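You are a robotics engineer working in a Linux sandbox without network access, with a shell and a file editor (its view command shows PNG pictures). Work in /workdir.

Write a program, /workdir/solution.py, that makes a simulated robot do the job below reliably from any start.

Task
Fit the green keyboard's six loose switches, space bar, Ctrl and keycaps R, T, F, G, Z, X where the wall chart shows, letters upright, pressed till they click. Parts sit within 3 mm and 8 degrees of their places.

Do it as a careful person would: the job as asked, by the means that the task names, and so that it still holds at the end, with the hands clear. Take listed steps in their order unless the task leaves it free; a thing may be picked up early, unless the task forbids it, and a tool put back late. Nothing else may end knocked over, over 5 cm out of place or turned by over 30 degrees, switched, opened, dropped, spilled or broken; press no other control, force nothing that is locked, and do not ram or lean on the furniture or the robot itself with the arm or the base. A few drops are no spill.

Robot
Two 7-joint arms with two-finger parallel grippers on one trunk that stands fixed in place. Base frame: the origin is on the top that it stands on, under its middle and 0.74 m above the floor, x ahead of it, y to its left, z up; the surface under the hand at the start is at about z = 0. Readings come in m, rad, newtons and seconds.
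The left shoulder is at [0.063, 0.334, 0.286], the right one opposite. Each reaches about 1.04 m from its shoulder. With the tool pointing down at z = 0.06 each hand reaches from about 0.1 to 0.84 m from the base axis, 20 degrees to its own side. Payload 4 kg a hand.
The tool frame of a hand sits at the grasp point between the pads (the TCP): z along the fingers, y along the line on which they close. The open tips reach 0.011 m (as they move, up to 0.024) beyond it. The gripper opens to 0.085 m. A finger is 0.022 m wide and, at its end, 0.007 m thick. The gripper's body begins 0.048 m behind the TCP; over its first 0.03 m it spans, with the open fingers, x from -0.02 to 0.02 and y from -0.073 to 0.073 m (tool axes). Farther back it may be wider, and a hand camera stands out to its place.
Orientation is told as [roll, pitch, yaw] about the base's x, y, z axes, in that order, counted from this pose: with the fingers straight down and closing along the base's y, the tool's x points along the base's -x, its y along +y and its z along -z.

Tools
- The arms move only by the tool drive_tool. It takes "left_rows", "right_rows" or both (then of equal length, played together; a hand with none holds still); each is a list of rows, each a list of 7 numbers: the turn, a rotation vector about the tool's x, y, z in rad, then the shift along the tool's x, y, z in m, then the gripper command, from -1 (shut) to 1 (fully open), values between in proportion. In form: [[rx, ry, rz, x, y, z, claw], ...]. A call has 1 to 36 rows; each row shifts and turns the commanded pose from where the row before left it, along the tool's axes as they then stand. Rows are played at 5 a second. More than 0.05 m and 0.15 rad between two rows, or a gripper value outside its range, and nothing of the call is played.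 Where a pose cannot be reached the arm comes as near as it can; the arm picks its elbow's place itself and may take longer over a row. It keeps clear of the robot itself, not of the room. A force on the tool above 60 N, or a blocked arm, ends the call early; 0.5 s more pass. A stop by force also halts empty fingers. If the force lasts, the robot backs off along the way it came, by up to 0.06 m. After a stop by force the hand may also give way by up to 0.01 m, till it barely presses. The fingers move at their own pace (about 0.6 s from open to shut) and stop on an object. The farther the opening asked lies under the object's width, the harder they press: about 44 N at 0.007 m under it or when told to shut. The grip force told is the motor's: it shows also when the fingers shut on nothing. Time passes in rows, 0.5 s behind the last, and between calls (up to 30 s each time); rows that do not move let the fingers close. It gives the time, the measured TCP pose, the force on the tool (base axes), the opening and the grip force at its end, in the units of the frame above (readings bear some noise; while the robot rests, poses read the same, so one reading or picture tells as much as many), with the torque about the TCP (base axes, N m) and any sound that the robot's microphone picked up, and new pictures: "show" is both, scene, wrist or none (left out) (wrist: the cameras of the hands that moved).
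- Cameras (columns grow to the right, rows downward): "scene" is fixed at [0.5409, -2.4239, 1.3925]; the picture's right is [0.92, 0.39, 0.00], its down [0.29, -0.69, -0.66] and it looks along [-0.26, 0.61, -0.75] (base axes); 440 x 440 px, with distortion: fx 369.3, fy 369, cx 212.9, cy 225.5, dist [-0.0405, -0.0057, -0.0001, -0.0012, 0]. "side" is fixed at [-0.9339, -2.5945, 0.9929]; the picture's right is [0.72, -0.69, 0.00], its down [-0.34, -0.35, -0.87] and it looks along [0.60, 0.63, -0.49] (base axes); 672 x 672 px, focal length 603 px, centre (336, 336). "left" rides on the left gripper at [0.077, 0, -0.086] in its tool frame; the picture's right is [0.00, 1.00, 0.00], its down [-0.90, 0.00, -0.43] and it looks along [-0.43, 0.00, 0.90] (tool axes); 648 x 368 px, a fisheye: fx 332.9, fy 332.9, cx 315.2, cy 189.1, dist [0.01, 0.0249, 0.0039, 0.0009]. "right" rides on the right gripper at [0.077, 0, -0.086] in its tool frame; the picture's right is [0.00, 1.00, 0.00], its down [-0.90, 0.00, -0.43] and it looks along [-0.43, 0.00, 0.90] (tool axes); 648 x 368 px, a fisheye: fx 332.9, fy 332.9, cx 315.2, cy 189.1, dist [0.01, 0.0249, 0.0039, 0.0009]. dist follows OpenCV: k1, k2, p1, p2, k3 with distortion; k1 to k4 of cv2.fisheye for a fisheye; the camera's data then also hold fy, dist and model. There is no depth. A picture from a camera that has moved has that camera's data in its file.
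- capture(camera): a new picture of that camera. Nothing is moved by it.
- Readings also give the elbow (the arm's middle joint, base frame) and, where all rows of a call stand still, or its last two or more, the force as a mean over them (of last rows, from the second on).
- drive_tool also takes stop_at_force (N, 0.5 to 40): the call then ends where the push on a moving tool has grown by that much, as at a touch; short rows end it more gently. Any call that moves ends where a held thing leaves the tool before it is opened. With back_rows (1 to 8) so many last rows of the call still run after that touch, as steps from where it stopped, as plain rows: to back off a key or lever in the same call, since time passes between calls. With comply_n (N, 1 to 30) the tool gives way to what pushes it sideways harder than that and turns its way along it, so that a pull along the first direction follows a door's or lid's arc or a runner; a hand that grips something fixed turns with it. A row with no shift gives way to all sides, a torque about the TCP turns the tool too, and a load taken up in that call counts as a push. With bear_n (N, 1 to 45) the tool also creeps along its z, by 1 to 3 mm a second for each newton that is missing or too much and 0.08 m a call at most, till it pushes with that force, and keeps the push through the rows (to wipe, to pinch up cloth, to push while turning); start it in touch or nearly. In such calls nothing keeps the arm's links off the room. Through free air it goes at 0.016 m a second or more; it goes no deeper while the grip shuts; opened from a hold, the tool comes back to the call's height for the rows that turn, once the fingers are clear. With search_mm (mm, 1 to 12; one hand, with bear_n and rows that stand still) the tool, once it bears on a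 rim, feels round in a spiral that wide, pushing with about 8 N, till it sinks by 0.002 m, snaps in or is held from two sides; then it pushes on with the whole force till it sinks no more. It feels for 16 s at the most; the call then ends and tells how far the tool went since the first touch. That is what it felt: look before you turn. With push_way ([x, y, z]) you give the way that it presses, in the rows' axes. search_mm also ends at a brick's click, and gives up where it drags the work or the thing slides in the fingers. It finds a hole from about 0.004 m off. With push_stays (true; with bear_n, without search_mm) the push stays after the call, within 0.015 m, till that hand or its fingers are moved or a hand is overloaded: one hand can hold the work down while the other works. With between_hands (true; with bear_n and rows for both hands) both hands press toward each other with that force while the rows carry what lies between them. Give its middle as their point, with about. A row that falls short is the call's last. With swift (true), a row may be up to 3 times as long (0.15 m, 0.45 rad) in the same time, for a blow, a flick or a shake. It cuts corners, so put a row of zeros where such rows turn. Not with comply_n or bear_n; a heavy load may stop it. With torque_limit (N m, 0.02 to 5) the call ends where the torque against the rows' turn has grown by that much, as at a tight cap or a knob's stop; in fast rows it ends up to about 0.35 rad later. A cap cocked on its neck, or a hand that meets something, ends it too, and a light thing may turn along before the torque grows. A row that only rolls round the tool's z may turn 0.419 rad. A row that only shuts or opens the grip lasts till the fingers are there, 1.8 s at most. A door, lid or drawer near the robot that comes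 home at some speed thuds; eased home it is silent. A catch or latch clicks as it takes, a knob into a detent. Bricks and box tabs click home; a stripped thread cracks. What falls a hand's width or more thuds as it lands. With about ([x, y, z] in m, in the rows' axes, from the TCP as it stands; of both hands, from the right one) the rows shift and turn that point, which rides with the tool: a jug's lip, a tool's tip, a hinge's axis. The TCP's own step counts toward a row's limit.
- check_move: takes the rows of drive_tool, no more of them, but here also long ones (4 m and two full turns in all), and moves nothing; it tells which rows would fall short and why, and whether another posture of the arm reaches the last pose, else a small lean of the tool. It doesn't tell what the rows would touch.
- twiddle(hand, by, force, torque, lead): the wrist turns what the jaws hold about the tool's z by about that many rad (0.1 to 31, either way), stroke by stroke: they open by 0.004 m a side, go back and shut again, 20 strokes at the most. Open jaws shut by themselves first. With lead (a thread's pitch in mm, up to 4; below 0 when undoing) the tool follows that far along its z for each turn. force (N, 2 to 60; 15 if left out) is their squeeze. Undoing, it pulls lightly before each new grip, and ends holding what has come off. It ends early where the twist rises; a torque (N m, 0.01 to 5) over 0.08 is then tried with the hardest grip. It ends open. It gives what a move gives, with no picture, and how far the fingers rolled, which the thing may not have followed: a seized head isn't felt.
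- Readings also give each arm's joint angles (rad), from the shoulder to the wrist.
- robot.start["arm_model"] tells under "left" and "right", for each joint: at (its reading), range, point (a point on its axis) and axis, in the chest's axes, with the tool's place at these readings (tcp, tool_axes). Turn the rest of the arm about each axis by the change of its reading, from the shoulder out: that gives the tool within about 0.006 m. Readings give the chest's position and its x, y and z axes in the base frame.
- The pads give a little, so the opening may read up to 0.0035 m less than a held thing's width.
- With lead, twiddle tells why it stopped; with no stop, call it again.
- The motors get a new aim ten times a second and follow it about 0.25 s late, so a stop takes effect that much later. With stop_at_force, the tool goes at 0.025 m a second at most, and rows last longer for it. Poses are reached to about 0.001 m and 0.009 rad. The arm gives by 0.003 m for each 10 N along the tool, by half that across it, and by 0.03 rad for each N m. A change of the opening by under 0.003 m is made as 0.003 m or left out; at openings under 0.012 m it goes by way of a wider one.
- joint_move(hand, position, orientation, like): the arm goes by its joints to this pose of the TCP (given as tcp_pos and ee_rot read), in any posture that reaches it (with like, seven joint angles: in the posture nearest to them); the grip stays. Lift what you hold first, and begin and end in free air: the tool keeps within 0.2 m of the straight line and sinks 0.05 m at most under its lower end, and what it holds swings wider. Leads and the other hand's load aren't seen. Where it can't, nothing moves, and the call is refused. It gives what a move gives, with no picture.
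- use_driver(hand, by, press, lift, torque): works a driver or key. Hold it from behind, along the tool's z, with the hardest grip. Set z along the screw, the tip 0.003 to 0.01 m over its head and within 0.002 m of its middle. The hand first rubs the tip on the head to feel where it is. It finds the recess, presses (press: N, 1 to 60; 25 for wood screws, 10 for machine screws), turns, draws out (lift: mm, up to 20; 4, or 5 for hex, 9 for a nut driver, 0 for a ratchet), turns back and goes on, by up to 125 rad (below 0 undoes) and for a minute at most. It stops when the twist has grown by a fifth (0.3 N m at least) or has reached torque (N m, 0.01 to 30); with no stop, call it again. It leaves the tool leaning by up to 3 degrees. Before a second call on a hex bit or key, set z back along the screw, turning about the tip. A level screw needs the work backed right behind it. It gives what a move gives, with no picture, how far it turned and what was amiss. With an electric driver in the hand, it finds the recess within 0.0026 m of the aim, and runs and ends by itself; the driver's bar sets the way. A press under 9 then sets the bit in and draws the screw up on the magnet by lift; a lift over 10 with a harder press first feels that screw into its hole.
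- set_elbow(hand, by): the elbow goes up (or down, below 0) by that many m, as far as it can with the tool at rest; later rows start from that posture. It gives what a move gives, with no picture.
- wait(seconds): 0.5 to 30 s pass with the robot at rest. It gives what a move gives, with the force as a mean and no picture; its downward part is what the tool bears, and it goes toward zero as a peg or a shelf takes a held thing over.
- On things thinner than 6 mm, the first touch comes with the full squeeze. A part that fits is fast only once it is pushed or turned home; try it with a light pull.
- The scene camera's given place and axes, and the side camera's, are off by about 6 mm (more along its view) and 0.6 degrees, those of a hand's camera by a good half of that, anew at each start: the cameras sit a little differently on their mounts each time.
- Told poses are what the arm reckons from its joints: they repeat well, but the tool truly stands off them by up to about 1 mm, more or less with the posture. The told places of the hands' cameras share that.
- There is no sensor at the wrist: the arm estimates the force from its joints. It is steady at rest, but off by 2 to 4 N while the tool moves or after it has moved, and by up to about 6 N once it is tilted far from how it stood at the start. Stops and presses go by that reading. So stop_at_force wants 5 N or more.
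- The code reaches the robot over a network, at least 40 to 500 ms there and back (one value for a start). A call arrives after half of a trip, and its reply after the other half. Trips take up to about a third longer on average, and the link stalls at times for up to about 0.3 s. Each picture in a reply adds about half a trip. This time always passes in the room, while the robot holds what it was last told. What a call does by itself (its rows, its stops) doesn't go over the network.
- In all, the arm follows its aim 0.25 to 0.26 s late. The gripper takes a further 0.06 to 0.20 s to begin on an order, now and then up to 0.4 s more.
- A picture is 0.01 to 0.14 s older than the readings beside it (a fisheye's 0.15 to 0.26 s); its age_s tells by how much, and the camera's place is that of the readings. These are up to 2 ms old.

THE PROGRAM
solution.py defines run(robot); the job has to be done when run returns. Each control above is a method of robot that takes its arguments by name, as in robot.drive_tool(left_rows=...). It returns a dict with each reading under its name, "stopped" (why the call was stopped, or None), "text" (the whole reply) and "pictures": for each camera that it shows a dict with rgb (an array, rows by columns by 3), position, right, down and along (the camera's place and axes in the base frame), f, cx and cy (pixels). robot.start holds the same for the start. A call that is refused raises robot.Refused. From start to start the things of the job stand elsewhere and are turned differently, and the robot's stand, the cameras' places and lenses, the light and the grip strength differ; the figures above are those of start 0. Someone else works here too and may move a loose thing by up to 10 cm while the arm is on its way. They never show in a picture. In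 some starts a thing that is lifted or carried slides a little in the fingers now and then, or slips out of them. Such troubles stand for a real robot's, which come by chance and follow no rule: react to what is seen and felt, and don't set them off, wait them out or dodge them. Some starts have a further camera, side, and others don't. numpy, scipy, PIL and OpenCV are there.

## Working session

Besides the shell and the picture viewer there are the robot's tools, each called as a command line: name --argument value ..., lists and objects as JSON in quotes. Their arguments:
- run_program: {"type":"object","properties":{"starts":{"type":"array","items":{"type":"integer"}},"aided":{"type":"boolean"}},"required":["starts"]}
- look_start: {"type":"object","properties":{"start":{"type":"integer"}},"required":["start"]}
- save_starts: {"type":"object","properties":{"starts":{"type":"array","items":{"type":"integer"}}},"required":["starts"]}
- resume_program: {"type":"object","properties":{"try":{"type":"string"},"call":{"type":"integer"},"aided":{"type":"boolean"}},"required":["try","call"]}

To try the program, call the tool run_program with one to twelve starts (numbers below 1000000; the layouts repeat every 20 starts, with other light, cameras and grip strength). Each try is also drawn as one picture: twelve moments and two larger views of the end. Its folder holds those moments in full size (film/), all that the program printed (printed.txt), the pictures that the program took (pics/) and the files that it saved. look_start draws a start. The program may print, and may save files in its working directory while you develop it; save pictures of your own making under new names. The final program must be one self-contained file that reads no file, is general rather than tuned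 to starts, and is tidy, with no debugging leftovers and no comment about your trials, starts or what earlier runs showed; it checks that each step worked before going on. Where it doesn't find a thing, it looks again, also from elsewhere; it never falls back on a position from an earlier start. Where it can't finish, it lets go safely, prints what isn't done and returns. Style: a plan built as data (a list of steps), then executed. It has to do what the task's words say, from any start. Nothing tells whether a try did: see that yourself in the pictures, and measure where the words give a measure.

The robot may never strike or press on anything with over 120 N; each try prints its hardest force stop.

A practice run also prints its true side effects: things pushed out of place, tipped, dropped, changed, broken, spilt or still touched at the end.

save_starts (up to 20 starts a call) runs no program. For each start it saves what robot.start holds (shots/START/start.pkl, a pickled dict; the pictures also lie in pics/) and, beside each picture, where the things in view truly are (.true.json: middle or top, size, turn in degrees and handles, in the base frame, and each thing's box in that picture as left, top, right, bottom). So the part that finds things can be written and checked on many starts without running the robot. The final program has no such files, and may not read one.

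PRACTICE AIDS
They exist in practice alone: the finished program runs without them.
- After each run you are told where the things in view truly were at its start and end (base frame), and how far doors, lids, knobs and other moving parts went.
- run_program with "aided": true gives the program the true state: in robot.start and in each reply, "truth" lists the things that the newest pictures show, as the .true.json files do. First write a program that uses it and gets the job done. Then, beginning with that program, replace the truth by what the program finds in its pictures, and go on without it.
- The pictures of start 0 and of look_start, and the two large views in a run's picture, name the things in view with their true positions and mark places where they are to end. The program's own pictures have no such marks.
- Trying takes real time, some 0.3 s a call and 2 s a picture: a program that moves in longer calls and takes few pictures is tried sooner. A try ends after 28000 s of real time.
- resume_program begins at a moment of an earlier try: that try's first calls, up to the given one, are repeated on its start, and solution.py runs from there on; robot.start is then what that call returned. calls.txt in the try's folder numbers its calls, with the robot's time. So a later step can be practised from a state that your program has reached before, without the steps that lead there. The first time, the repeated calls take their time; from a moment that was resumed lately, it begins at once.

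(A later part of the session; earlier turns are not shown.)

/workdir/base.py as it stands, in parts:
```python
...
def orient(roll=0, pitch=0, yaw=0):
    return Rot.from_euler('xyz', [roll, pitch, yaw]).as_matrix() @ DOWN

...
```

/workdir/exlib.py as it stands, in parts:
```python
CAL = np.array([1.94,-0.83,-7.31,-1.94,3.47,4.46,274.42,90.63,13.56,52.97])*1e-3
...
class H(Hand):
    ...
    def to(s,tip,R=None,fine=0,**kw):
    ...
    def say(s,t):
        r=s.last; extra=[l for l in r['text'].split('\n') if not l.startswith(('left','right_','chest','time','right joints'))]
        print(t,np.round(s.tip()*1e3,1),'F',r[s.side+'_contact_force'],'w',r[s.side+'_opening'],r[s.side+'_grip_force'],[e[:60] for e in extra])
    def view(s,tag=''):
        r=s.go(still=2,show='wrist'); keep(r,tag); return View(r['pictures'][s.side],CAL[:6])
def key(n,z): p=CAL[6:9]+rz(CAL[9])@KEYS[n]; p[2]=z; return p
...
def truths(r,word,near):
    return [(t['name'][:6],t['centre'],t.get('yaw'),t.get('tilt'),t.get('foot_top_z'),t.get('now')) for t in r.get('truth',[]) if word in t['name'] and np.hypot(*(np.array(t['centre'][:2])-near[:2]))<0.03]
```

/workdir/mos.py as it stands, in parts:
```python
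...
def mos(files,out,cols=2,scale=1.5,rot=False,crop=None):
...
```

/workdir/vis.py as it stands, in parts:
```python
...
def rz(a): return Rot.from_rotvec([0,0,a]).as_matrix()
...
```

```bash
cd /workdir && ls && cat base.py && cat vis.py
```

```text
base.py
cal0.npy
ex.py
exlib.py
mk.sh
mos.py
pics
runs
shots
solution.py
start0
t1.py
t2.py
t3.py
t4.py
v
vis.py
import numpy as np, pickle, cv2
from scipy.spatial.transform import Rotation as Rot

DOWN = np.diag([-1.0, 1.0, -1.0])
def orient(roll=0, pitch=0, yaw=0):
    return Rot.from_euler('xyz', [roll, pitch, yaw]).as_matrix() @ DOWN

class Hand:
    def __init__(s, robot, side):
        s.robot, s.side = robot, side
        s.last = robot.start
        s.p = np.array(robot.start[side + '_tcp_pos']); s.R = orient(*robot.start[side + '_ee_rot']); s.claw = 1.0
    def rows(s, p, R, claw, step=0.04, turn=0.14):
        rv = Rot.from_matrix(s.R.T @ R).as_rotvec()
        n = int(max(1, np.ceil(np.linalg.norm(p - s.p) / step), np.ceil(np.linalg.norm(rv) / turn)))
        out = []
        for i in range(n):
            Ri = s.R @ Rot.from_rotvec(rv * i / n).as_matrix()
            out.append([*map(float, rv / n), *map(float, Ri.T @ (p - s.p) / n), claw])
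        return out
    def go(s, p=None, R=None, claw=None, step=0.04, still=1, **kw):
        p = s.p if p is None else np.array(p, float); R = s.R if R is None else R; claw = s.claw if claw is None else claw
        rows = s.rows(p, R, claw, step) + [[0]*6+[claw]]*still
        while rows:
            r = s.robot.drive_tool(**{s.side + '_rows': rows[:36]}, **kw); rows = rows[36:]
        s.p, s.R, s.claw, s.last = p, R, claw, r
        print(s.side[0], r[s.side + '_tcp_pos'], r[s.side + '_ee_rot'], r['stopped'], r[s.side + '_contact_force'], r[s.side + '_opening'], file=open('moves.txt','a'))
        return r
LOG = []
def keep(r, tag=''):
    LOG.append((tag, {k: v for k, v in r.items()})); pickle.dump(LOG, open('log.pkl', 'wb'))
import numpy as np, cv2, pickle
from scipy.spatial.transform import Rotation as Rot
from scipy.optimize import least_squares
from scipy import ndimage as ndi
from base import orient
def rz(a): return Rot.from_rotvec([0,0,a]).as_matrix()
class View:
    def __init__(s, pic, fix=np.zeros(6)):
        s.pic=pic; s.rgb=pic['rgb'].astype(np.float32)
        s.R0=Rot.from_matrix(np.column_stack([pic['right'],pic['down'],pic['along']])).as_matrix(); s.p0=np.array(pic['position'])
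        s.set(fix)
    def set(s,fix):
        s.R=s.R0@Rot.from_rotvec(fix[3:]).as_matrix(); s.p=s.p0+s.R0@fix[:3]; return s
    def project(s,P):
        c=(P-s.p)@s.R; r=np.hypot(c[...,0],c[...,1])+1e-12; th=np.arctan2(r,c[...,2]); k=s.pic['dist']
        t2=th*th; d=th*(1+t2*(k[0]+t2*(k[1]+t2*(k[2]+t2*k[3]))))/r
        return np.stack([s.pic['f']*c[...,0]*d+s.pic['cx'], s.pic['fy']*c[...,1]*d+s.pic['cy']],-1)
    def sample(s,P,interp=cv2.INTER_CUBIC):
        uv=s.project(P).astype(np.float32)
        return cv2.remap(s.rgb,uv[...,0],uv[...,1],interp)
    def ortho(s,c,yaw,hw,hh,res):
        a=np.arange(-round(hw/res),round(hw/res)+1)*res; b=np.arange(-round(hh/res),round(hh/res)+1)*res
        A,B=np.meshgrid(a,b); R=rz(yaw)
        P=np.array(c)-A[...,None]*R[:,1]-B[...,None]*R[:,0]
        return s.sample(P)
U=0.01905
ROWS=[[('Esc',1)]+[(c,1) for c in '1234567890-=']+[('Back',2),('Home',1)],
[('Tab',1.5)]+[(c,1) for c in 'QWERTYUIOP[]']+[('\\',1.5),('PgUp',1)],
[('Caps',1.75)]+[(c,1) for c in "ASDFGHJKL;'"]+[('Enter',2.25),('PgDn',1)],
[('Shift',2.25)]+[(c,1) for c in 'ZXCVBNM,./']+[('RShift',1.75),('Up',1),('End',1)],
[('Ctrl',1.25),('Sys',1.25),('Alt',1.25),('Space',6.25)]+[(c,1) for c in ['RAlt','Fn','RCtrl','Left','Down','Right']]]
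KEYS={}
for r,row in enumerate(ROWS):
    u=0
    for n,w in row:
        KEYS[n]=np.array([(2-r)*U,(8-u-w/2)*U,0]); u+=w
HOLES=[n for n,p in KEYS.items() if p[1]<-1.7*U]
def save(img,f): cv2.imwrite(f,np.clip(img,0,255).astype(np.uint8)[...,::-1] if img.ndim==3 else np.clip(img,0,255).astype(np.uint8))

def edge_search(view, P, N, reach, feature, res=0.0001, smooth=0.0003):
    """offset along N at which feature rises most; P,N: (n,3)"""
    t=np.arange(-round(reach/res)-8,round(reach/res)+9)*res
    T=np.cross(N,[0,0,1.])
    prof=0
    for s in (-0.0005,0,0.0005):
        prof=prof+feature(view.sample(P[:,None]+s*T[:,None]+t[None,:,None]*N[:,None]))/3
    g=ndi.gaussian_filter1d(prof,smooth/res,axis=1,order=1)[:,7:-7]; t=t[7:-7]
    k=np.clip(g[:,1:-1].argmax(1)+1,1,len(t)-2); i=np.arange(len(P))
    a,b,c=g[i,k-1],g[i,k],g[i,k+1]
    ok=(b>=a)&(b>=c)&(b>0)
    off=t[k]+res*0.5*(a-c)/np.minimum(a-2*b+c,-1e-9)
    return off,np.where(ok,b,0)
def hole_edges(names,half):
    P,N=[],[]
    for n in names:
        for d in ([1,0,0],[-1,0,0],[0,1,0],[0,-1,0]):
            d=np.array(d,float)
            for s in (-0.004,0,0.004):
                P.append(KEYS[n]+s*np.cross(d,[0,0,1])); N.append(d)
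    return np.array(P),np.array(N)
```

```bash
cd /workdir && cat exlib.py && cat ex.py && cat mk.sh && cat mos.py && cat t2.py && ls runs runs/011* shots/0
```

```text
CAL = np.array([1.94,-0.83,-7.31,-1.94,3.47,4.46,274.42,90.63,13.56,52.97])*1e-3
BIAS = np.array([-0.00015,0.00078,-0.0002])
TIP = 0.024
def claw(w): return float(np.clip(w/0.0425-1,-1,1))
class H(Hand):
    def meas(s):
        return np.array(s.last[s.side+'_tcp_pos'])+BIAS, orient(*s.last[s.side+'_ee_rot'])
    def tip(s):
        p,R=s.meas(); return p+R[:,2]*TIP
    def to(s,tip,R=None,fine=0,**kw):
        R=s.R if R is None else R; tip=np.array(tip,float)
        r=s.go(tip-R[:,2]*TIP-BIAS+s.corr,R,**kw)
        if r['stopped']: s.p=np.array(r[s.side+'_tcp_pos']); s.corr=np.zeros(3)
        for i in range(fine):
            e=tip-s.tip()
            if np.hypot(*e[:2])<0.0002 and abs(e[2])<0.0003: break
            s.corr=np.clip(s.corr+e*0.8,-0.0015,0.0015); r=s.go(tip-R[:,2]*TIP-BIAS+s.corr,R)
        return r
    corr=np.zeros(3)
    def say(s,t):
        r=s.last; extra=[l for l in r['text'].split('\n') if not l.startswith(('left','right_','chest','time','right joints'))]
        print(t,np.round(s.tip()*1e3,1),'F',r[s.side+'_contact_force'],'w',r[s.side+'_opening'],r[s.side+'_grip_force'],[e[:60] for e in extra])
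    def view(s,tag=''):
        r=s.go(still=2,show='wrist'); keep(r,tag); return View(r['pictures'][s.side],CAL[:6])
def key(n,z): p=CAL[6:9]+rz(CAL[9])@KEYS[n]; p[2]=z; return p
def fit_box(v,c,yaw,half,feat,zlow=None):
    x=np.array([c[0],c[1],yaw])
    D=np.array([[1,0,0],[-1,0,0],[0,1,0],[0,-1,0.]]); N0=np.repeat(D,7,0); S=np.tile(np.linspace(-0.004,0.004,7),4)[:,None]*np.cross(N0,[0,0,1])
    for reach in (0.002,0.001,0.001):
        R=rz(x[2]); N=N0@R.T; P=(N0*half+S)@R.T+[x[0],x[1],c[2]]
        off,g=edge_search(v,P,-N,reach,feat)
        A=np.column_stack([N[:,0],N[:,1],np.cross((S@R.T),N)[:,2],np.ones(len(N))])
        s=least_squares(lambda y:(A@y+off)*(g>0),np.zeros(4),loss='cauchy',f_scale=0.0002,x_scale=[1e-3,1e-3,0.1,1e-3]); x+=s.x[:3]
    return np.array([x[0],x[1],c[2]]),x[2]
def truths(r,word,near):
    return [(t['name'][:6],t['centre'],t.get('yaw'),t.get('tilt'),t.get('foot_top_z'),t.get('now')) for t in r.get('truth',[]) if word in t['name'] and np.hypot(*(np.array(t['centre'][:2])-near[:2]))<0.03]
def run(robot):
    L = Hand(robot, 'left'); h = H(robot, 'right')
    L.go([0.33, 0.45, 0.33], orient())
    ky=CAL[9]
    c=np.array([0.3795,0.1843,0.014]); yaw=np.radians(-9); top=0.0127
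    h.to([0.4,0.15,0.1],orient(0,0,yaw),claw=claw(0.0205)); h.to([c[0],c[1],0.03])
    h.to([c[0],c[1],top-0.003],fine=2,step=0.01); h.say('at'); h.go(claw=claw(0.0172),still=0); h.go(claw=claw(0.014),still=2); h.say('  shut')
    h.to([c[0],c[1],0.06],step=0.01)
    p=key('T',0.045); h.to(p,orient(0,0,ky)); h.view('above')
    p[2]=0.038; h.to(p,fine=3,step=0.01); h.say(' above %s'%np.round(p*1e3,1))
    for z in np.arange(0.033,0.018,-0.001):
        p[2]=z; h.to(p,step=0.001,still=2); h.say('  z %g'%z)
        if 'snap' in h.last['text'] or h.last['right_contact_force'][2]>14: break
    h.view('down'); h.go(claw=claw(0.020),still=3); h.say('  open')
    p[2]=0.05; h.to(p,step=0.005); h.view('after'); print(truths(h.last,'letter',p))
    c=np.array([0.391,0.0351,0.0145]); yaw=np.radians(-6)
    h.to([c[0],c[1],0.05],orient(0,0,yaw),claw=claw(0.019))
    h.to([c[0],c[1],0.0115],fine=2,step=0.01); h.go(claw=claw(0.009),still=4); h.say('  shut')
    h.to([c[0],c[1],0.04],step=0.01)
    p=key('Back',0.04); h.to(p,orient(0,0,ky)); h.view('above')
    p[2]=0.024; h.to(p,fine=2,step=0.01)
    for dx,dy in [(0,0),(0.5,0.5),(-1,0.8),(0.5,-1),(-1.5,-1),(0,0)]:
        q=p+[dx*1e-3,dy*1e-3,0]; h.to(q,still=0); q[2]=0.022; h.to(q,step=0.001,still=1)
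        t=h.last['time']
        r=h.last=robot.drive_tool(right_rows=[[0]*6+[h.claw]]*3,bear_n=8,search_mm=2)
        print(dx,dy,np.round((h.tip()-p)*1e3+[0,0,24],1),round(r['time']-t,1),r['right_opening'],r['right_contact_force'],[l[:260] for l in r['text'].split('\n') if not l.startswith(('left','right_','chest','time','right joints'))])
        h.p=np.array(r['right_tcp_pos']); h.corr=np.zeros(3); h.go(h.p+[0,0,0.005],still=1); h.view('x')
        h.p=np.array(h.last['right_tcp_pos'])
(cat base.py; grep -v "^from base" vis.py; cat exlib.py ex.py) > solution.py
import sys
from PIL import Image, ImageDraw
def mos(files,out,cols=2,scale=1.5,rot=False,crop=None):
    ims=[Image.open(f).convert('RGB') for f in files]
    if crop: ims=[im.crop(crop) for im in ims]
    if rot: ims=[im.rotate(180) for im in ims]
    ims=[im.resize((int(im.width*scale),int(im.height*scale)),Image.BICUBIC) for im in ims]
    w,h=max(i.width for i in ims),max(i.height for i in ims)
    W=Image.new('RGB',(w*cols,h*((len(ims)+cols-1)//cols)))
    for i,im in enumerate(ims):
        ImageDraw.Draw(im).text((3,3),'/'.join(files[i].split('/')[-3::2]),fill=(0,255,255))
        W.paste(im,((i%cols)*w,(i//cols)*h))
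    W.save(out)
if __name__=='__main__':
    mos(sys.argv[4:],sys.argv[1],int(sys.argv[2]),float(sys.argv[3]))
from vis import *
import sys
np.set_printoptions(precision=2,suppress=True,linewidth=150)
L=pickle.load(open('runs/005_start0/log.pkl','rb'))
for t,r in L[:8]: print(r['right_joint angles'], r.get("right joints allow a turn about the tool's z of"))
print(L[3][1]['text'][-500:])
V=[View(r['pictures']['right']) for t,r in L]
P0,N0=hole_edges(HOLES,0)
feat=lambda c: np.sqrt(np.maximum(c[...,0],0)+5)
def visible(v,P):
    uv=v.project(P); return (uv[:,0]>10)&(uv[:,0]<638)&(uv[:,1]>6)&(uv[:,1]<362)&((uv[:,1]<232)|((abs(uv[:,0]-312)<95)))&(np.hypot(*(P-v.p)[:,:2].T)<1.3*(v.p[2]-P[:,2]))
def model(x):
    R=Rot.from_rotvec([x[10],x[11],x[9]]).as_matrix()
    return (P0*x[13]+N0*x[12])@R.T+x[6:9], N0@R.T
def fit(V,x,free,reaches):
  for reach in reaches:
    obs=[]
    P,N=model(x)
    for v in V:
        v.set(x[:6]); off,g=edge_search(v,P,N,reach,feat); m=visible(v,P)&(g>0.05)
        obs.append((m,v.project(P+off[:,None]*N)[m],(v.project(P+1e-4*np.cross(N,[0,0,1]))-v.project(P))[m]))
    def res(y,split=False):
        z=x.copy(); z[free]=y; P,N=model(z); out=[]
        for v,(m,uv,t) in zip(V,obs):
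            n=np.stack([t[:,1],-t[:,0]],1)/np.linalg.norm(t,axis=1)[:,None]
            out.append(((v.set(z[:6]).project(P[m])-uv)*n).sum(1))
        return out if split else np.concatenate(out)
    s=least_squares(res,x[free],loss='cauchy',f_scale=0.5,x_scale=0.001); x=x.copy(); x[free]=s.x
  return x,[(len(r),round(float(np.median(abs(r))),2)) for r in res(s.x,True)]
x=np.array([0,0,0,0,0,0,0.275,0.09,0.013,np.radians(3),0,0,0.007,1.0])
x,r=fit(V,x,[0,1,2,3,4,5,6,7,8,9],[0.004,0.003,0.002,0.001]); print(x*1e3,r)
x,r=fit(V,x,list(range(13)),[0.001,0.001]); print(x*1e3,r)
x2,r=fit(V,x,list(range(14)),[0.001,0.001]); print(x2*1e3,r)
for v in V:
    y,r=fit([v],x,[6,7,8,9],[0.001]); c=lambda x: x[6:9]+rz(x[9])@KEYS[']']
    print((c(y)-c(x))*1e3,(y[9]-x[9])*1e3,r)
np.save('cal0.npy',x)
runs:
002_start0
003_start0
003_start1
003_start2
003_start5
004_start0
005_start0
006_start0
007_start0
008_start0
009_start0
010_start0
011_start0

runs/011_start0:
calls.txt
film
film.png
log.pkl
moves.txt
pics
printed.txt
solution.py

shots/0:
pics
start.pkl
```

```bash
cd /workdir && cat runs/011_start0/printed.txt | cut -c1-500; ls runs/011_start0/pics; cat shots/0/pics/*right*.true.json | head -c 3000
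```

```text
at [378.7 184.8   9.1] F [1.7, -1.3, 0.2] w 0.0209 0.0 []
  shut [378.7 184.8   9.3] F [1.6, -1.2, 0.4] w 0.0161 17.0 []
 above [291.4 129.7  38. ] [291.1 129.7  38.2] F [0.7, -1.1, -0.8] w 0.0161 16.4 []
  z 0.033 [291.3 130.5  33.2] F [0.4, -2.0, 0.7] w 0.0161 17.1 []
  z 0.032 [291.4 130.3  32.1] F [1.3, -2.8, 1.1] w 0.0161 16.4 []
  z 0.031 [291.7 129.4  31.1] F [-0.4, -0.7, 1.3] w 0.0161 16.9 []
  z 0.03 [291.4 129.4  30.2] F [0.0, -0.9, 1.2] w 0.0161 16.6 []
  z 0.029 [291.5 129.5  29.4] F [0.3, -1.6, 1.0] w 0.0161 17.1 []
  z 0.028 [291.6 129.4  28.2] F [0.6, -2.4, 1.8] w 0.0161 16.5 []
  z 0.027 [291.4 129.6  27.4] F [1.0, -1.7, 1.5] w 0.0161 16.6 []
  z 0.026 [291.5 129.6  26.5] F [0.3, -1.2, 2.1] w 0.0161 16.8 []
  z 0.025 [291.5 129.7  26.4] F [0.3, -1.3, 3.6] w 0.0161 16.3 []
  z 0.024 [291.5 129.8  26.4] F [-0.1, -1.8, 5.3] w 0.0161 17.1 []
  z 0.023 [291.5 130.   26.3] F [-0.3, -2.5, 7.4] w 0.0161 17.1 []
  z 0.022 [291.7 130.2  26.3] F [-0.6, -3.0, 9.5] w 0.0161 16.7 []
  z 0.021 [291.7 130.3  26.2] F [-0.9, -3.7, 11.3] w 0.0161 17.5 []
  z 0.02 [291.7 130.4  26.2] F [-1.0, -4.6, 13.2] w 0.0161 16.6 []
  z 0.019 [291.7 130.5  26.1] F [-1.5, -5.1, 15.0] w 0.0161 16.7 []
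  open [291.4 130.2  26.4] F [0.1, -1.0, 0.9] w 0.0205 0.0 []
[('letter', [0.293, 0.129, 0.029], -88.0, 0, [0.024, 0.034], None)]
  shut [390.9  35.2  11.7] F [0.5, -0.1, 0.7] w 0.0132 21.2 []
0 0 [-0.6  0.7 16.9] 17.1 0.0128 [5.8, -1.3, 10.0] ['the right tool went since the first touch: [-0.0014, 0.0007, -0.0048]']
0.5 0.5 [-2.4 -1.  16.8] 17.1 0.0128 [2.3, 4.2, 6.9] ['the right tool went since the first touch: [-0.0026, -0.0013, -0.0047]']
-1 0.8 [-3.3 -1.5 17. ] 16.9 0.0128 [-0.5, 1.0, 5.6] ['the right tool went since the first touch: [-0.0026, -0.0008, -0.0048]']
0.5 -1 [ 0.1 -2.1 21.2] 16.9 0.0128 [-0.4, -8.0, 10.4] ['the right tool went since the first touch: [-0.0002, 0.0009, -0.0006]']
-1.5 -1 [-4.9 -3.8 16.5] 17.2 0.0128 [2.5, 2.9, 8.8] ['the right tool went since the first touch: [-0.0039, -0.0026, -0.0048]']
0 0 [ 1.5  0.3 21.3] 17.2 0.0128 [-2.3, -3.8, 6.8] ['the right tool went since the first touch: [0.0012, 0.0021, -0.0002]']
000_left.json
000_left.png
000_right.json
000_right.png
000_scene.json
000_scene.png
000_side.json
000_side.png
013_right.json
013_right.png
038_right.json
038_right.png
042_right.json
042_right.png
052_right.json
052_right.png
062_right.json
062_right.png
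068_right.json
068_right.png
074_right.json
074_right.png
080_right.json
080_right.png
086_right.json
086_right.png
092_right.json
092_right.png
{"time_s": 0.0, "things": [{"name": "red key switch", "centre": [0.388, 0.069, 0.01], "size": [0.016, 0.016, 0.011], "yaw": -118.0, "tilt": 0, "foot_top_z": [0.004, 0.015], "box": [435, 51, 456, 72]}, {"name": "red key switch", "centre": [0.392, 0.035, 0.01], "size": [0.016, 0.016, 0.011], "yaw": -96.0, "tilt": 0, "foot_top_z": [0.004, 0.015], "box": [406, 54, 424, 72]}, {"name": "red key switch", "centre": [0.398, 0.003, 0.01], "size": [0.016, 0.016, 0.011], "yaw": -85.0, "tilt": 0, "foot_top_z": [0.004, 0.015], "box": [377, 58, 393, 75]}, {"name": "red key switch", "centre": [0.42, 0.073, 0.01], "size": [0.016, 0.016, 0.011], "yaw": -69.0, "tilt": 0, "foot_top_z": [0.004, 0.015], "box": [437, 82, 455, 100]}, {"name": "brown key switch", "centre": [0.424, 0.042, 0.01], "size": [0.016, 0.016, 0.011], "yaw": -72.0, "tilt": 0, "foot_top_z": [0.004, 0.015], "box": [410, 84, 429, 102]}, {"name": "brown key switch", "centre": [0.429, 0.006, 0.01], "size": [0.016, 0.016, 0.011], "yaw": -74.0, "tilt": 0, "foot_top_z": [0.004, 0.015], "box": [378, 88, 395, 105]}, {"name": "letter keycap", "centre": [0.384, 0.22, 0.009], "size": [0.016, 0.016, 0.01], "yaw": -73.0, "tilt": 0, "foot_top_z": [0.004, 0.014], "box": [545, 61, 563, 82]}, {"name": "letter keycap", "centre": [0.38, 0.184, 0.009], "size": [0.016, 0.016, 0.01], "yaw": -99.0, "tilt": 0, "foot_top_z": [0.004, 0.014], "box": [522, 55, 542, 75]}, {"name": "letter keycap", "centre": [0.379, 0.151, 0.009], "size": [0.016, 0.016, 0.01], "yaw": -78.0, "tilt": 0, "foot_top_z": [0.004, 0.014], "box": [500, 51, 519, 70]}, {"name": "letter keycap", "centre": [0.419, 0.217, 0.009], "size": [0.016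, 0.016, 0.01], "yaw": -93.0, "tilt": 0, "foot_top_z": [0.004, 0.014], "box": [539, 91, 557, 108]}, {"name": "letter keycap", "centre": [0.417, 0.182, 0.009], "size": [0.016, 0.016, 0.01], "yaw": -77.0, "tilt": 0, "foot_top_z": [0.004, 0.014], "box": [518, 86, 535, 105]}, {"name": "letter keycap", "centre": [0.413, 0.146, 0.009], "size": [0.016, 0.016, 0.01], "yaw": -84.0, "tilt": 0, "foot_top_z": [0.004, 0.014], "box": [493, 80, 511, 98]}, {"name": "space bar", "centre": [0.442, -0.115, 0.005], "size": [0.116, 0.022, 0.01], "yaw": -39.0, "tilt": 0, "foot_top_z": [0.0, 0.01], "box": [238, 56, 310, 151]}, {"name": "control keycap", "centre": [0.331, -0.145, 0.005], "size": [0.022, 0.017, 0.01], "yaw": 2.0, "tilt": 0, "foot_top_z": [0.0, 0.01], "box": [230, -8, 253, 15]}, {"name": "kettle lid", "centre": [0.611, 0.404, 0.215], "handles": [[0.61, 0.421, 0.238]], "moves": "turns", "axis": [1.0, 0.0, 0.0], "pivot": [0.61, 0.346, 0.215], "now": -0.0, "shut_open": [0.0, 82.0], "box": [663, 282, 711, 352]}, {"name": "kettle", "centre": [0.61, 0.376, 0.114], "size": [0.219, 0.156, 0.196], "yaw": -90.0, "tilt": 0, "foot_top_z": [0.016, 0.212], "handles": [[0.61, 0.283, 0.129]], "box": [550, 187, 717, 382]}]}
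```

View /workdir/runs/011_start0/film.png

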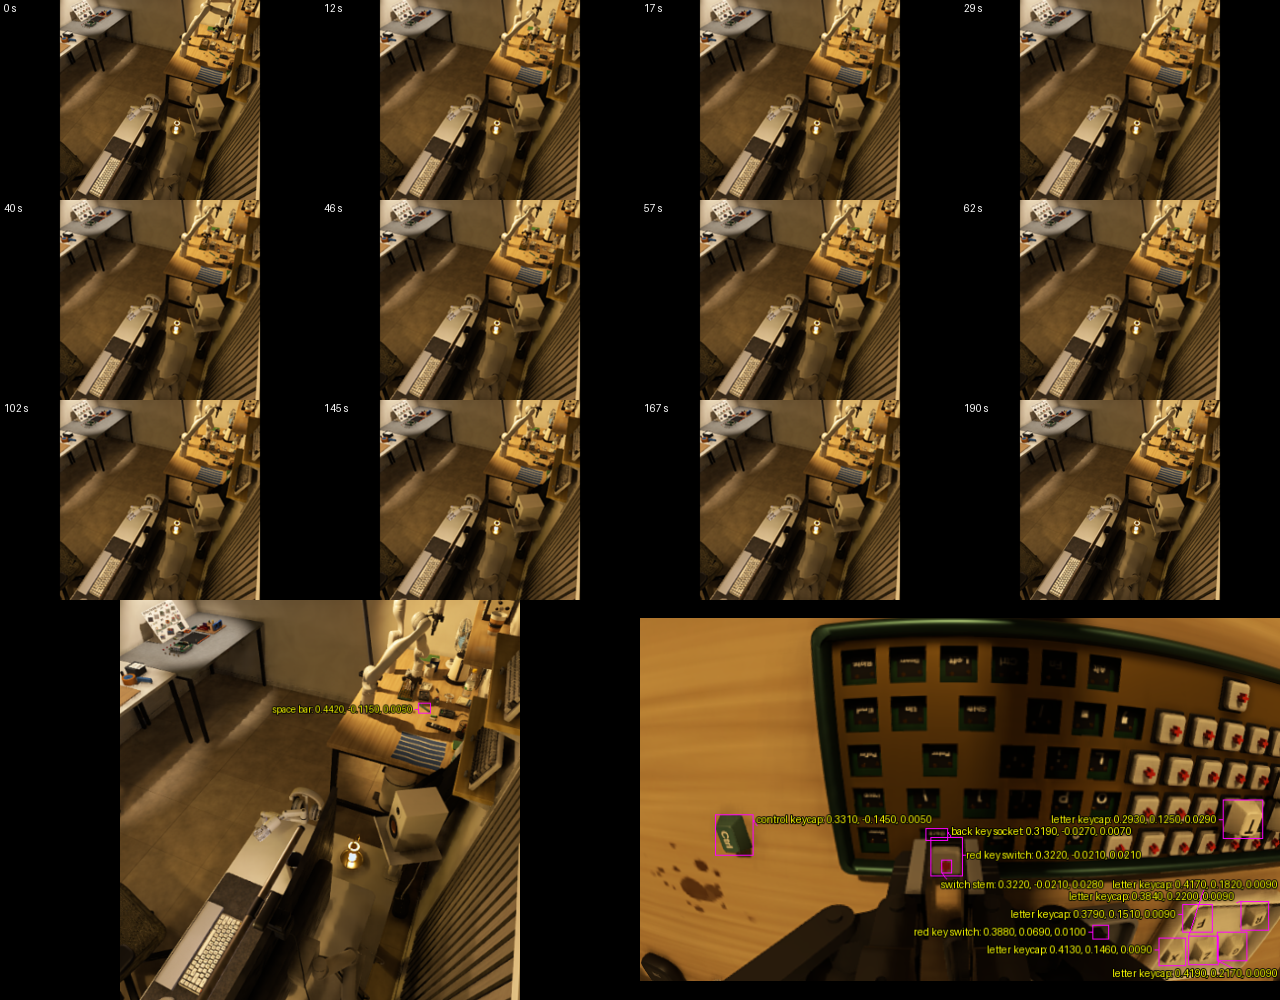

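```bash
cd /workdir && python -c "
from mos import mos
import glob
fs=sorted(glob.glob('runs/011_start0/pics/0[1-9]*_right.png'))
mos(fs,'v/a.png',cols=5,scale=2.0,crop=(250,170,380,290))
"
```

```text
(no output)
```

View /workdir/v/a.png

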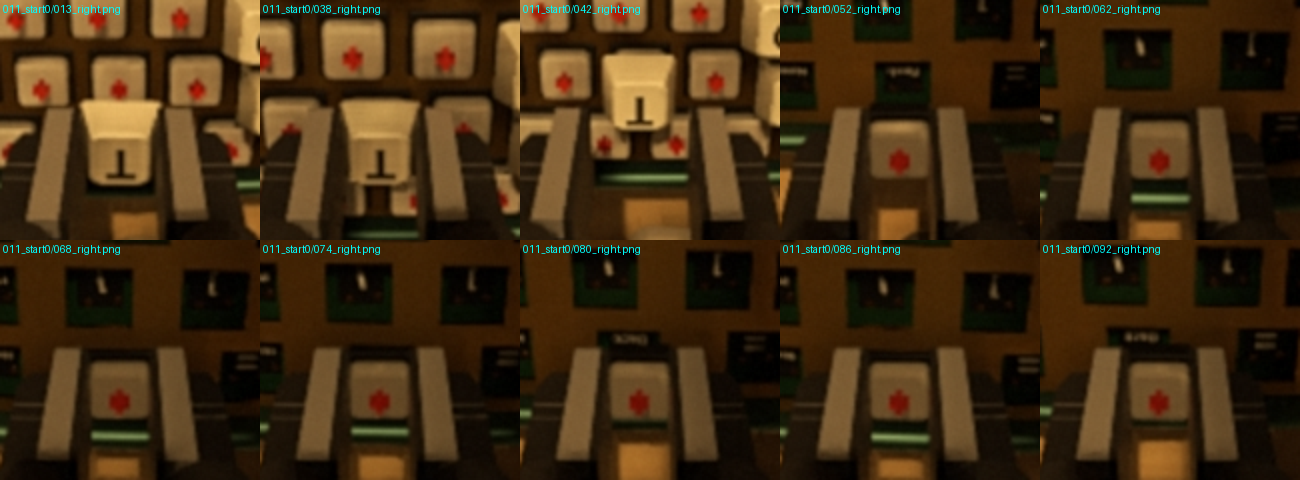

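```bash
cd /workdir && sed -n 36,46p runs/011_start0/calls.txt | cut -c1-200
cat > ex.py <<'EOF'
def run(robot):
    h = H(robot, 'right')
    ky=CAL[9]
    p=key('T',0.045)+rz(ky)@[0,-0.001,0]
    h.to(p,orient(0,0,ky),claw=-1,still=3)
    p[2]=0.036; h.to(p,fine=2,step=0.01); h.say('above')
    for z in list(np.arange(0.034,0.027,-0.001))+list(np.arange(0.026,0.008,-0.002)):
        p[2]=z; h.to(p,step=0.001,still=2); h.say('  z %.3f'%z)
        if 'snap' in h.last['text'] or h.last['right_contact_force'][2]>32: break
    p[2]=0.05; h.to(p,step=0.005); h.view('after'); print(truths(h.last,'letter',p))
    print([t for t in h.last['truth'] if 'moves' in t and np.hypot(*(np.array(t['centre'][:2])-p[:2]))<0.03])
EOF
sh mk.sh
```

```text
36 50.9 s drive_tool
37 51.8 s drive_tool
38 52.8 s drive_tool
39 54.6 s drive_tool
40 55.9 s drive_tool
41 57.3 s drive_tool
42 58.5 s drive_tool
43 59.7 s drive_tool
44 60.6 s drive_tool
45 61.6 s drive_tool
46 62.4 s drive_tool
```

resume_program --try "011_start0" --call 42 --aided true

```text
start 0: the program ran to its end; ended at 72 s after 10 calls; force stops 0; side effects: key switch is still touched; picture: runs/012_start0/film.png
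truly, at the start (base frame, m): red key switch middle [0.388, 0.069, 0.01], turned -118.0 degrees; red key switch middle [0.392, 0.035, 0.01], turned -96.0 degrees; red key switch middle [0.398, 0.003, 0.01], turned -85.0 degrees; red key switch middle [0.42, 0.073, 0.01], turned -69.0 degrees; brown key switch middle [0.424, 0.042, 0.01], turned -72.0 degrees; brown key switch middle [0.429, 0.006, 0.01], turned -74.0 degrees; letter keycap middle [0.384, 0.22, 0.009], turned -73.0 degrees; letter keycap middle [0.38, 0.184, 0.009], turned -99.0 degrees; letter keycap middle [0.379, 0.151, 0.009], turned -78.0 degrees; letter keycap middle [0.419, 0.217, 0.009], turned -93.0 degrees; letter keycap middle [0.417, 0.182, 0.009], turned -77.0 degrees; letter keycap middle [0.413, 0.146, 0.009], turned -84.0 degrees; space bar middle [0.442, -0.115, 0.005], turned -39.0 degrees; control keycap middle [0.331, -0.145, 0.005], turned 2.0 degrees; kettle lid middle [0.611, 0.404, 0.215], turned to -0.0 degrees (shut 0.0, open 82.0); kettle middle [0.61, 0.376, 0.114], turned -90.0 degrees
truly, at the end (base frame, m): red key switch middle [0.388, 0.069, 0.01], turned -118.0 degrees; red key switch middle [0.293, 0.128, 0.047], turned -87.0 degrees; red key switch middle [0.398, 0.003, 0.01], turned -85.0 degrees; red key switch middle [0.42, 0.073, 0.01], turned -69.0 degrees; brown key switch middle [0.424, 0.042, 0.01], turned -72.0 degrees; brown key switch middle [0.429, 0.006, 0.01], turned -74.0 degrees; letter keycap middle [0.384, 0.22, 0.009], turned -73.0 degrees; letter keycap middle [0.293, 0.129, 0.028], turned -88.0 degrees; letter keycap middle [0.379, 0.151, 0.009], turned -78.0 degrees; letter keycap middle [0.419, 0.217, 0.009], turned -93.0 degrees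; letter keycap middle [0.417, 0.182, 0.009], turned -77.0 degrees; letter keycap middle [0.413, 0.146, 0.009], turned -84.0 degrees; space bar middle [0.442, -0.115, 0.005], turned -39.0 degrees; control keycap middle [0.331, -0.145, 0.005], turned 2.0 degrees; switch stem middle [0.293, 0.128, 0.054], slid to -0.0 (shut 0.0, open 0.003); switch stem middle [0.292, 0.148, 0.021], slid to -0.0 (shut 0.0, open 0.003)
truly, parts that move: kettle lid turns from 0 (shut) to 82 (open) degrees: -0 at the start, -0 to -0 on the way, -0 at the end; minus key socket slides from 0 (shut) to 0 (open) mm: -0 at the start, -0 to -0 on the way, -0 at the end; back key socket slides from 0 (shut) to 0 (open) mm: -0 at the start, -0 to -0 on the way, -0 at the end; backslash key socket slides from 0 (shut) to 0 (open) mm: -0 at the start, -0 to -0 on the way, -0 at the end; switch stem slides from 0 (shut) to 3 (open) mm: -0 at the start, -0 to -0 on the way, -0 at the end
above [291.6 129.   38.2] F [-1.1, -1.5, 7.2] w 0.0128 44.0 []
  z 0.034 [291.8 129.2  38. ] F [-1.9, -2.4, 12.5] w 0.0128 43.7 []
  z 0.033 [291.9 129.4  38. ] F [-0.5, -3.4, 12.2] w 0.0128 43.9 []
  z 0.032 [291.8 129.7  37.6] F [-1.1, -3.3, 12.9] w 0.0128 44.0 []
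  z 0.031 [291.8 129.8  36.7] F [-0.7, -3.9, 15.3] w 0.0128 43.6 ['heard: snap']
[('letter', [0.293, 0.129, 0.028], -88.0, 0, [0.023, 0.033], None)]
[{'name': 'switch stem', 'centre': [0.293, 0.128, 0.054], 'moves': 'slides', 'axis': [0.0, 0.0, -1.0], 'now': -0.0, 'shut_open': [0.0, 0.003]}, {'name': 'switch stem', 'centre': [0.292, 0.148, 0.021], 'moves': 'slides', 'axis': [0.0, 0.0, -1.0], 'now': -0.0, 'shut_open': [0.0, 0.003]}]
```

```bash
cd /workdir
python - <<'EOF'
import json,glob,pickle,numpy as np
for s in range(20):
    T={}
    for f in glob.glob(f'shots/{s}/pics/*.true.json'):
        for t in json.load(open(f))['things']: T[(t['name'],tuple(t['centre']))]=t
    g=lambda w:[t for t in T.values() if w in t['name']]
    m=lambda w:np.round(np.mean([t['centre'][:2] for t in g(w)],0),3) if g(w) else None
    o=lambda w:[(t['centre'][:2],t['yaw'],round(np.hypot(t['centre'][0]-0.063,t['centre'][1]+0.334),2)) for t in g(w)]
    st=pickle.load(open(f'shots/{s}/start.pkl','rb'))
    print(s,'sw',m('key switch'),len(g('key switch')),'cap',m('letter'),len(g('letter')),'sp',o('space'),'ct',o('control'),np.round(st['chest position'],3))
print(st['arm_model']['right']); print(st.keys())
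EOF
```

```text
0 sw [0.408 0.038] 6 cap [0.399 0.183] 6 sp [([0.442, -0.115], -39.0, np.float64(0.44))] ct [([0.331, -0.145], 2.0, np.float64(0.33))] [-0.     0.     0.286]
1 sw [ 0.412 -0.014] 6 cap [0.401 0.153] 6 sp [([0.383, -0.214], 96.0, np.float64(0.34))] ct [([0.274, -0.163], -98.0, np.float64(0.27))] [0.    0.    0.286]
2 sw [0.35  0.026] 6 cap [0.356 0.187] 6 sp [([0.264, -0.179], 64.0, np.float64(0.25))] ct [([0.188, -0.232], -57.0, np.float64(0.16))] [-0.    -0.     0.286]
3 sw [ 0.399 -0.048] 6 cap [0.41  0.145] 6 sp [([0.216, -0.218], 51.0, np.float64(0.19))] ct [([0.356, -0.191], 108.0, np.float64(0.33))] [ 0.    -0.     0.286]
4 sw [ 0.401 -0.019] 6 cap [0.4   0.132] 6 sp [([0.381, -0.203], 90.0, np.float64(0.34))] ct [([0.279, -0.306], 53.0, np.float64(0.22))] [-0.    -0.     0.286]
5 sw [ 0.358 -0.056] 6 cap [0.345 0.14 ] 6 sp [([0.245, -0.249], -45.0, np.float64(0.2))] ct [([0.319, -0.165], 132.0, np.float64(0.31))] [0.    0.    0.286]
6 sw [ 0.402 -0.041] 6 cap [0.398 0.109] 6 sp [([0.239, -0.323], -97.0, np.float64(0.18))] ct [([0.259, -0.176], 153.0, np.float64(0.25))] [-0.     0.     0.286]
7 sw [ 0.369 -0.007] 6 cap [0.343 0.151] 6 sp [([0.21, -0.184], 88.0, np.float64(0.21))] ct [([0.335, -0.101], 112.0, np.float64(0.36))] [0.    0.    0.286]
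8 sw [0.354 0.058] 6 cap [0.359 0.22 ] 6 sp [([0.192, -0.129], 28.0, np.float64(0.24))] ct [([0.296, -0.113], -111.0, np.float64(0.32))] [ 0.    -0.     0.286]
9 sw [ 0.404 -0.019] 6 cap [0.404 0.146] 6 sp [([0.206, -0.225], -1.0, np.float64(0.18))] ct [([0.319, -0.154], -74.0, np.float64(0.31))] [-0.     0.     0.286]
10 sw [0.359 0.088] 6 cap [0.354 0.225] 6 sp [([0.344, -0.068], -112.0, np.float64(0.39))] ct [([0.258, -0.06], 119.0, np.float64(0.34))] [-0.     0.     0.286]
11 sw [0.375 0.06 ] 6 cap [0.354 0.226] 6 sp [([0.206, -0.15], 56.0, np.float64(0.23))] ct [([0.415, -0.033], -72.0, np.float64(0.46))] [ 0.    -0.     0.286]
12 sw [ 0.353 -0.002] 6 cap [0.356 0.138] 6 sp [([0.222, -0.207], -157.0, np.float64(0.2))] ct [([0.176, -0.128], -36.0, np.float64(0.23))] [ 0.    -0.     0.286]
13 sw [0.403 0.021] 6 cap [0.405 0.205] 6 sp [([0.397, -0.15], -40.0, np.float64(0.38))] ct [([0.233, -0.24], 151.0, np.float64(0.19))] [-0.    -0.     0.286]
14 sw [ 0.408 -0.012] 6 cap [0.397 0.134] 6 sp [([0.349, -0.217], 128.0, np.float64(0.31))] ct [([0.365, -0.129], 86.0, np.float64(0.37))] [-0.     0.     0.286]
15 sw [ 0.413 -0.049] 6 cap [0.404 0.125] 6 sp [([0.287, -0.212], 65.0, np.float64(0.26))] ct [([0.324, -0.347], 83.0, np.float64(0.26))] [-0.    -0.     0.286]
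16 sw [0.359 0.023] 6 cap [0.356 0.172] 6 sp [([0.243, -0.214], -173.0, np.float64(0.22))] ct [([0.352, -0.099], 108.0, np.float64(0.37))] [-0.    -0.     0.286]
17 sw [0.413 0.022] 6 cap [0.394 0.223] 6 sp [([0.337, -0.144], -49.0, np.float64(0.33))] ct [([0.228, -0.138], 26.0, np.float64(0.26))] [ 0.    -0.     0.286]
18 sw [0.393 0.112] 6 cap [0.4   0.268] 6 sp [([0.303, -0.205], -21.0, np.float64(0.27))] ct [([0.223, -0.022], 141.0, np.float64(0.35))] [-0.    -0.     0.286]
19 sw [0.344 0.029] 6 cap [0.351 0.166] 6 sp [([0.319, -0.215], -83.0, np.float64(0.28))] ct [([0.208, -0.175], -127.0, np.float64(0.22))] [-0.    -0.     0.286]
{'at': [0.1775, 0.42481, -0.53075, 1.49662, 0.21974, 1.28055, 2.40925], 'range': [[-3.05433, 3.05433], [-2.19911, 2.19911], [-3.05433, 3.05433], [0.03491, 2.53073], [-3.05433, 3.05433], [-2.04204, 2.04204], [-3.05433, 3.05433]], 'point': [[0.06, -0.33, -0.1283], [0.0609, -0.3353, 0.0], [0.1474, -0.3263, 0.1917], [0.2289, -0.3061, 0.3847], [0.3735, -0.1677, 0.3263], [0.4488, -0.0997, 0.2959], [0.4486, -0.0997, 0.1284]], 'axis': [[0.0, 0.0, 1.0], [-0.1765, 0.9843, 0.0], [-0.4056, -0.0727, -0.9111], [-0.6062, 0.7675, 0.2086], [-0.7123, -0.6406, 0.2869], [-0.6687, 0.7435, -0.0003], [0.0004, 0.0007, 1.0]], 'slides': [False, False, False, False, False, False, False], 'tcp': [0.4486, -0.0998, -0.0136], 'tool_axes': [[-1.0, -0.0001, 0.0004], [-0.0001, 1.0, -0.0007], [-0.0004, -0.0007, -1.0]]}
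dict_keys(['stopped', 'text', 'time', 'left_tcp_pos', 'left_ee_rot', 'left_contact_force', 'left_ft_torque', 'left_opening', 'left_grip_force', 'left_joint angles', 'left_elbow', 'right_tcp_pos', 'right_ee_rot', 'right_contact_force', 'right_ft_torque', 'right_opening', 'right_grip_force', 'right_joint angles', 'right_elbow', 'chest position', 'chest axes', 'pictures', 'arm_model'])
```

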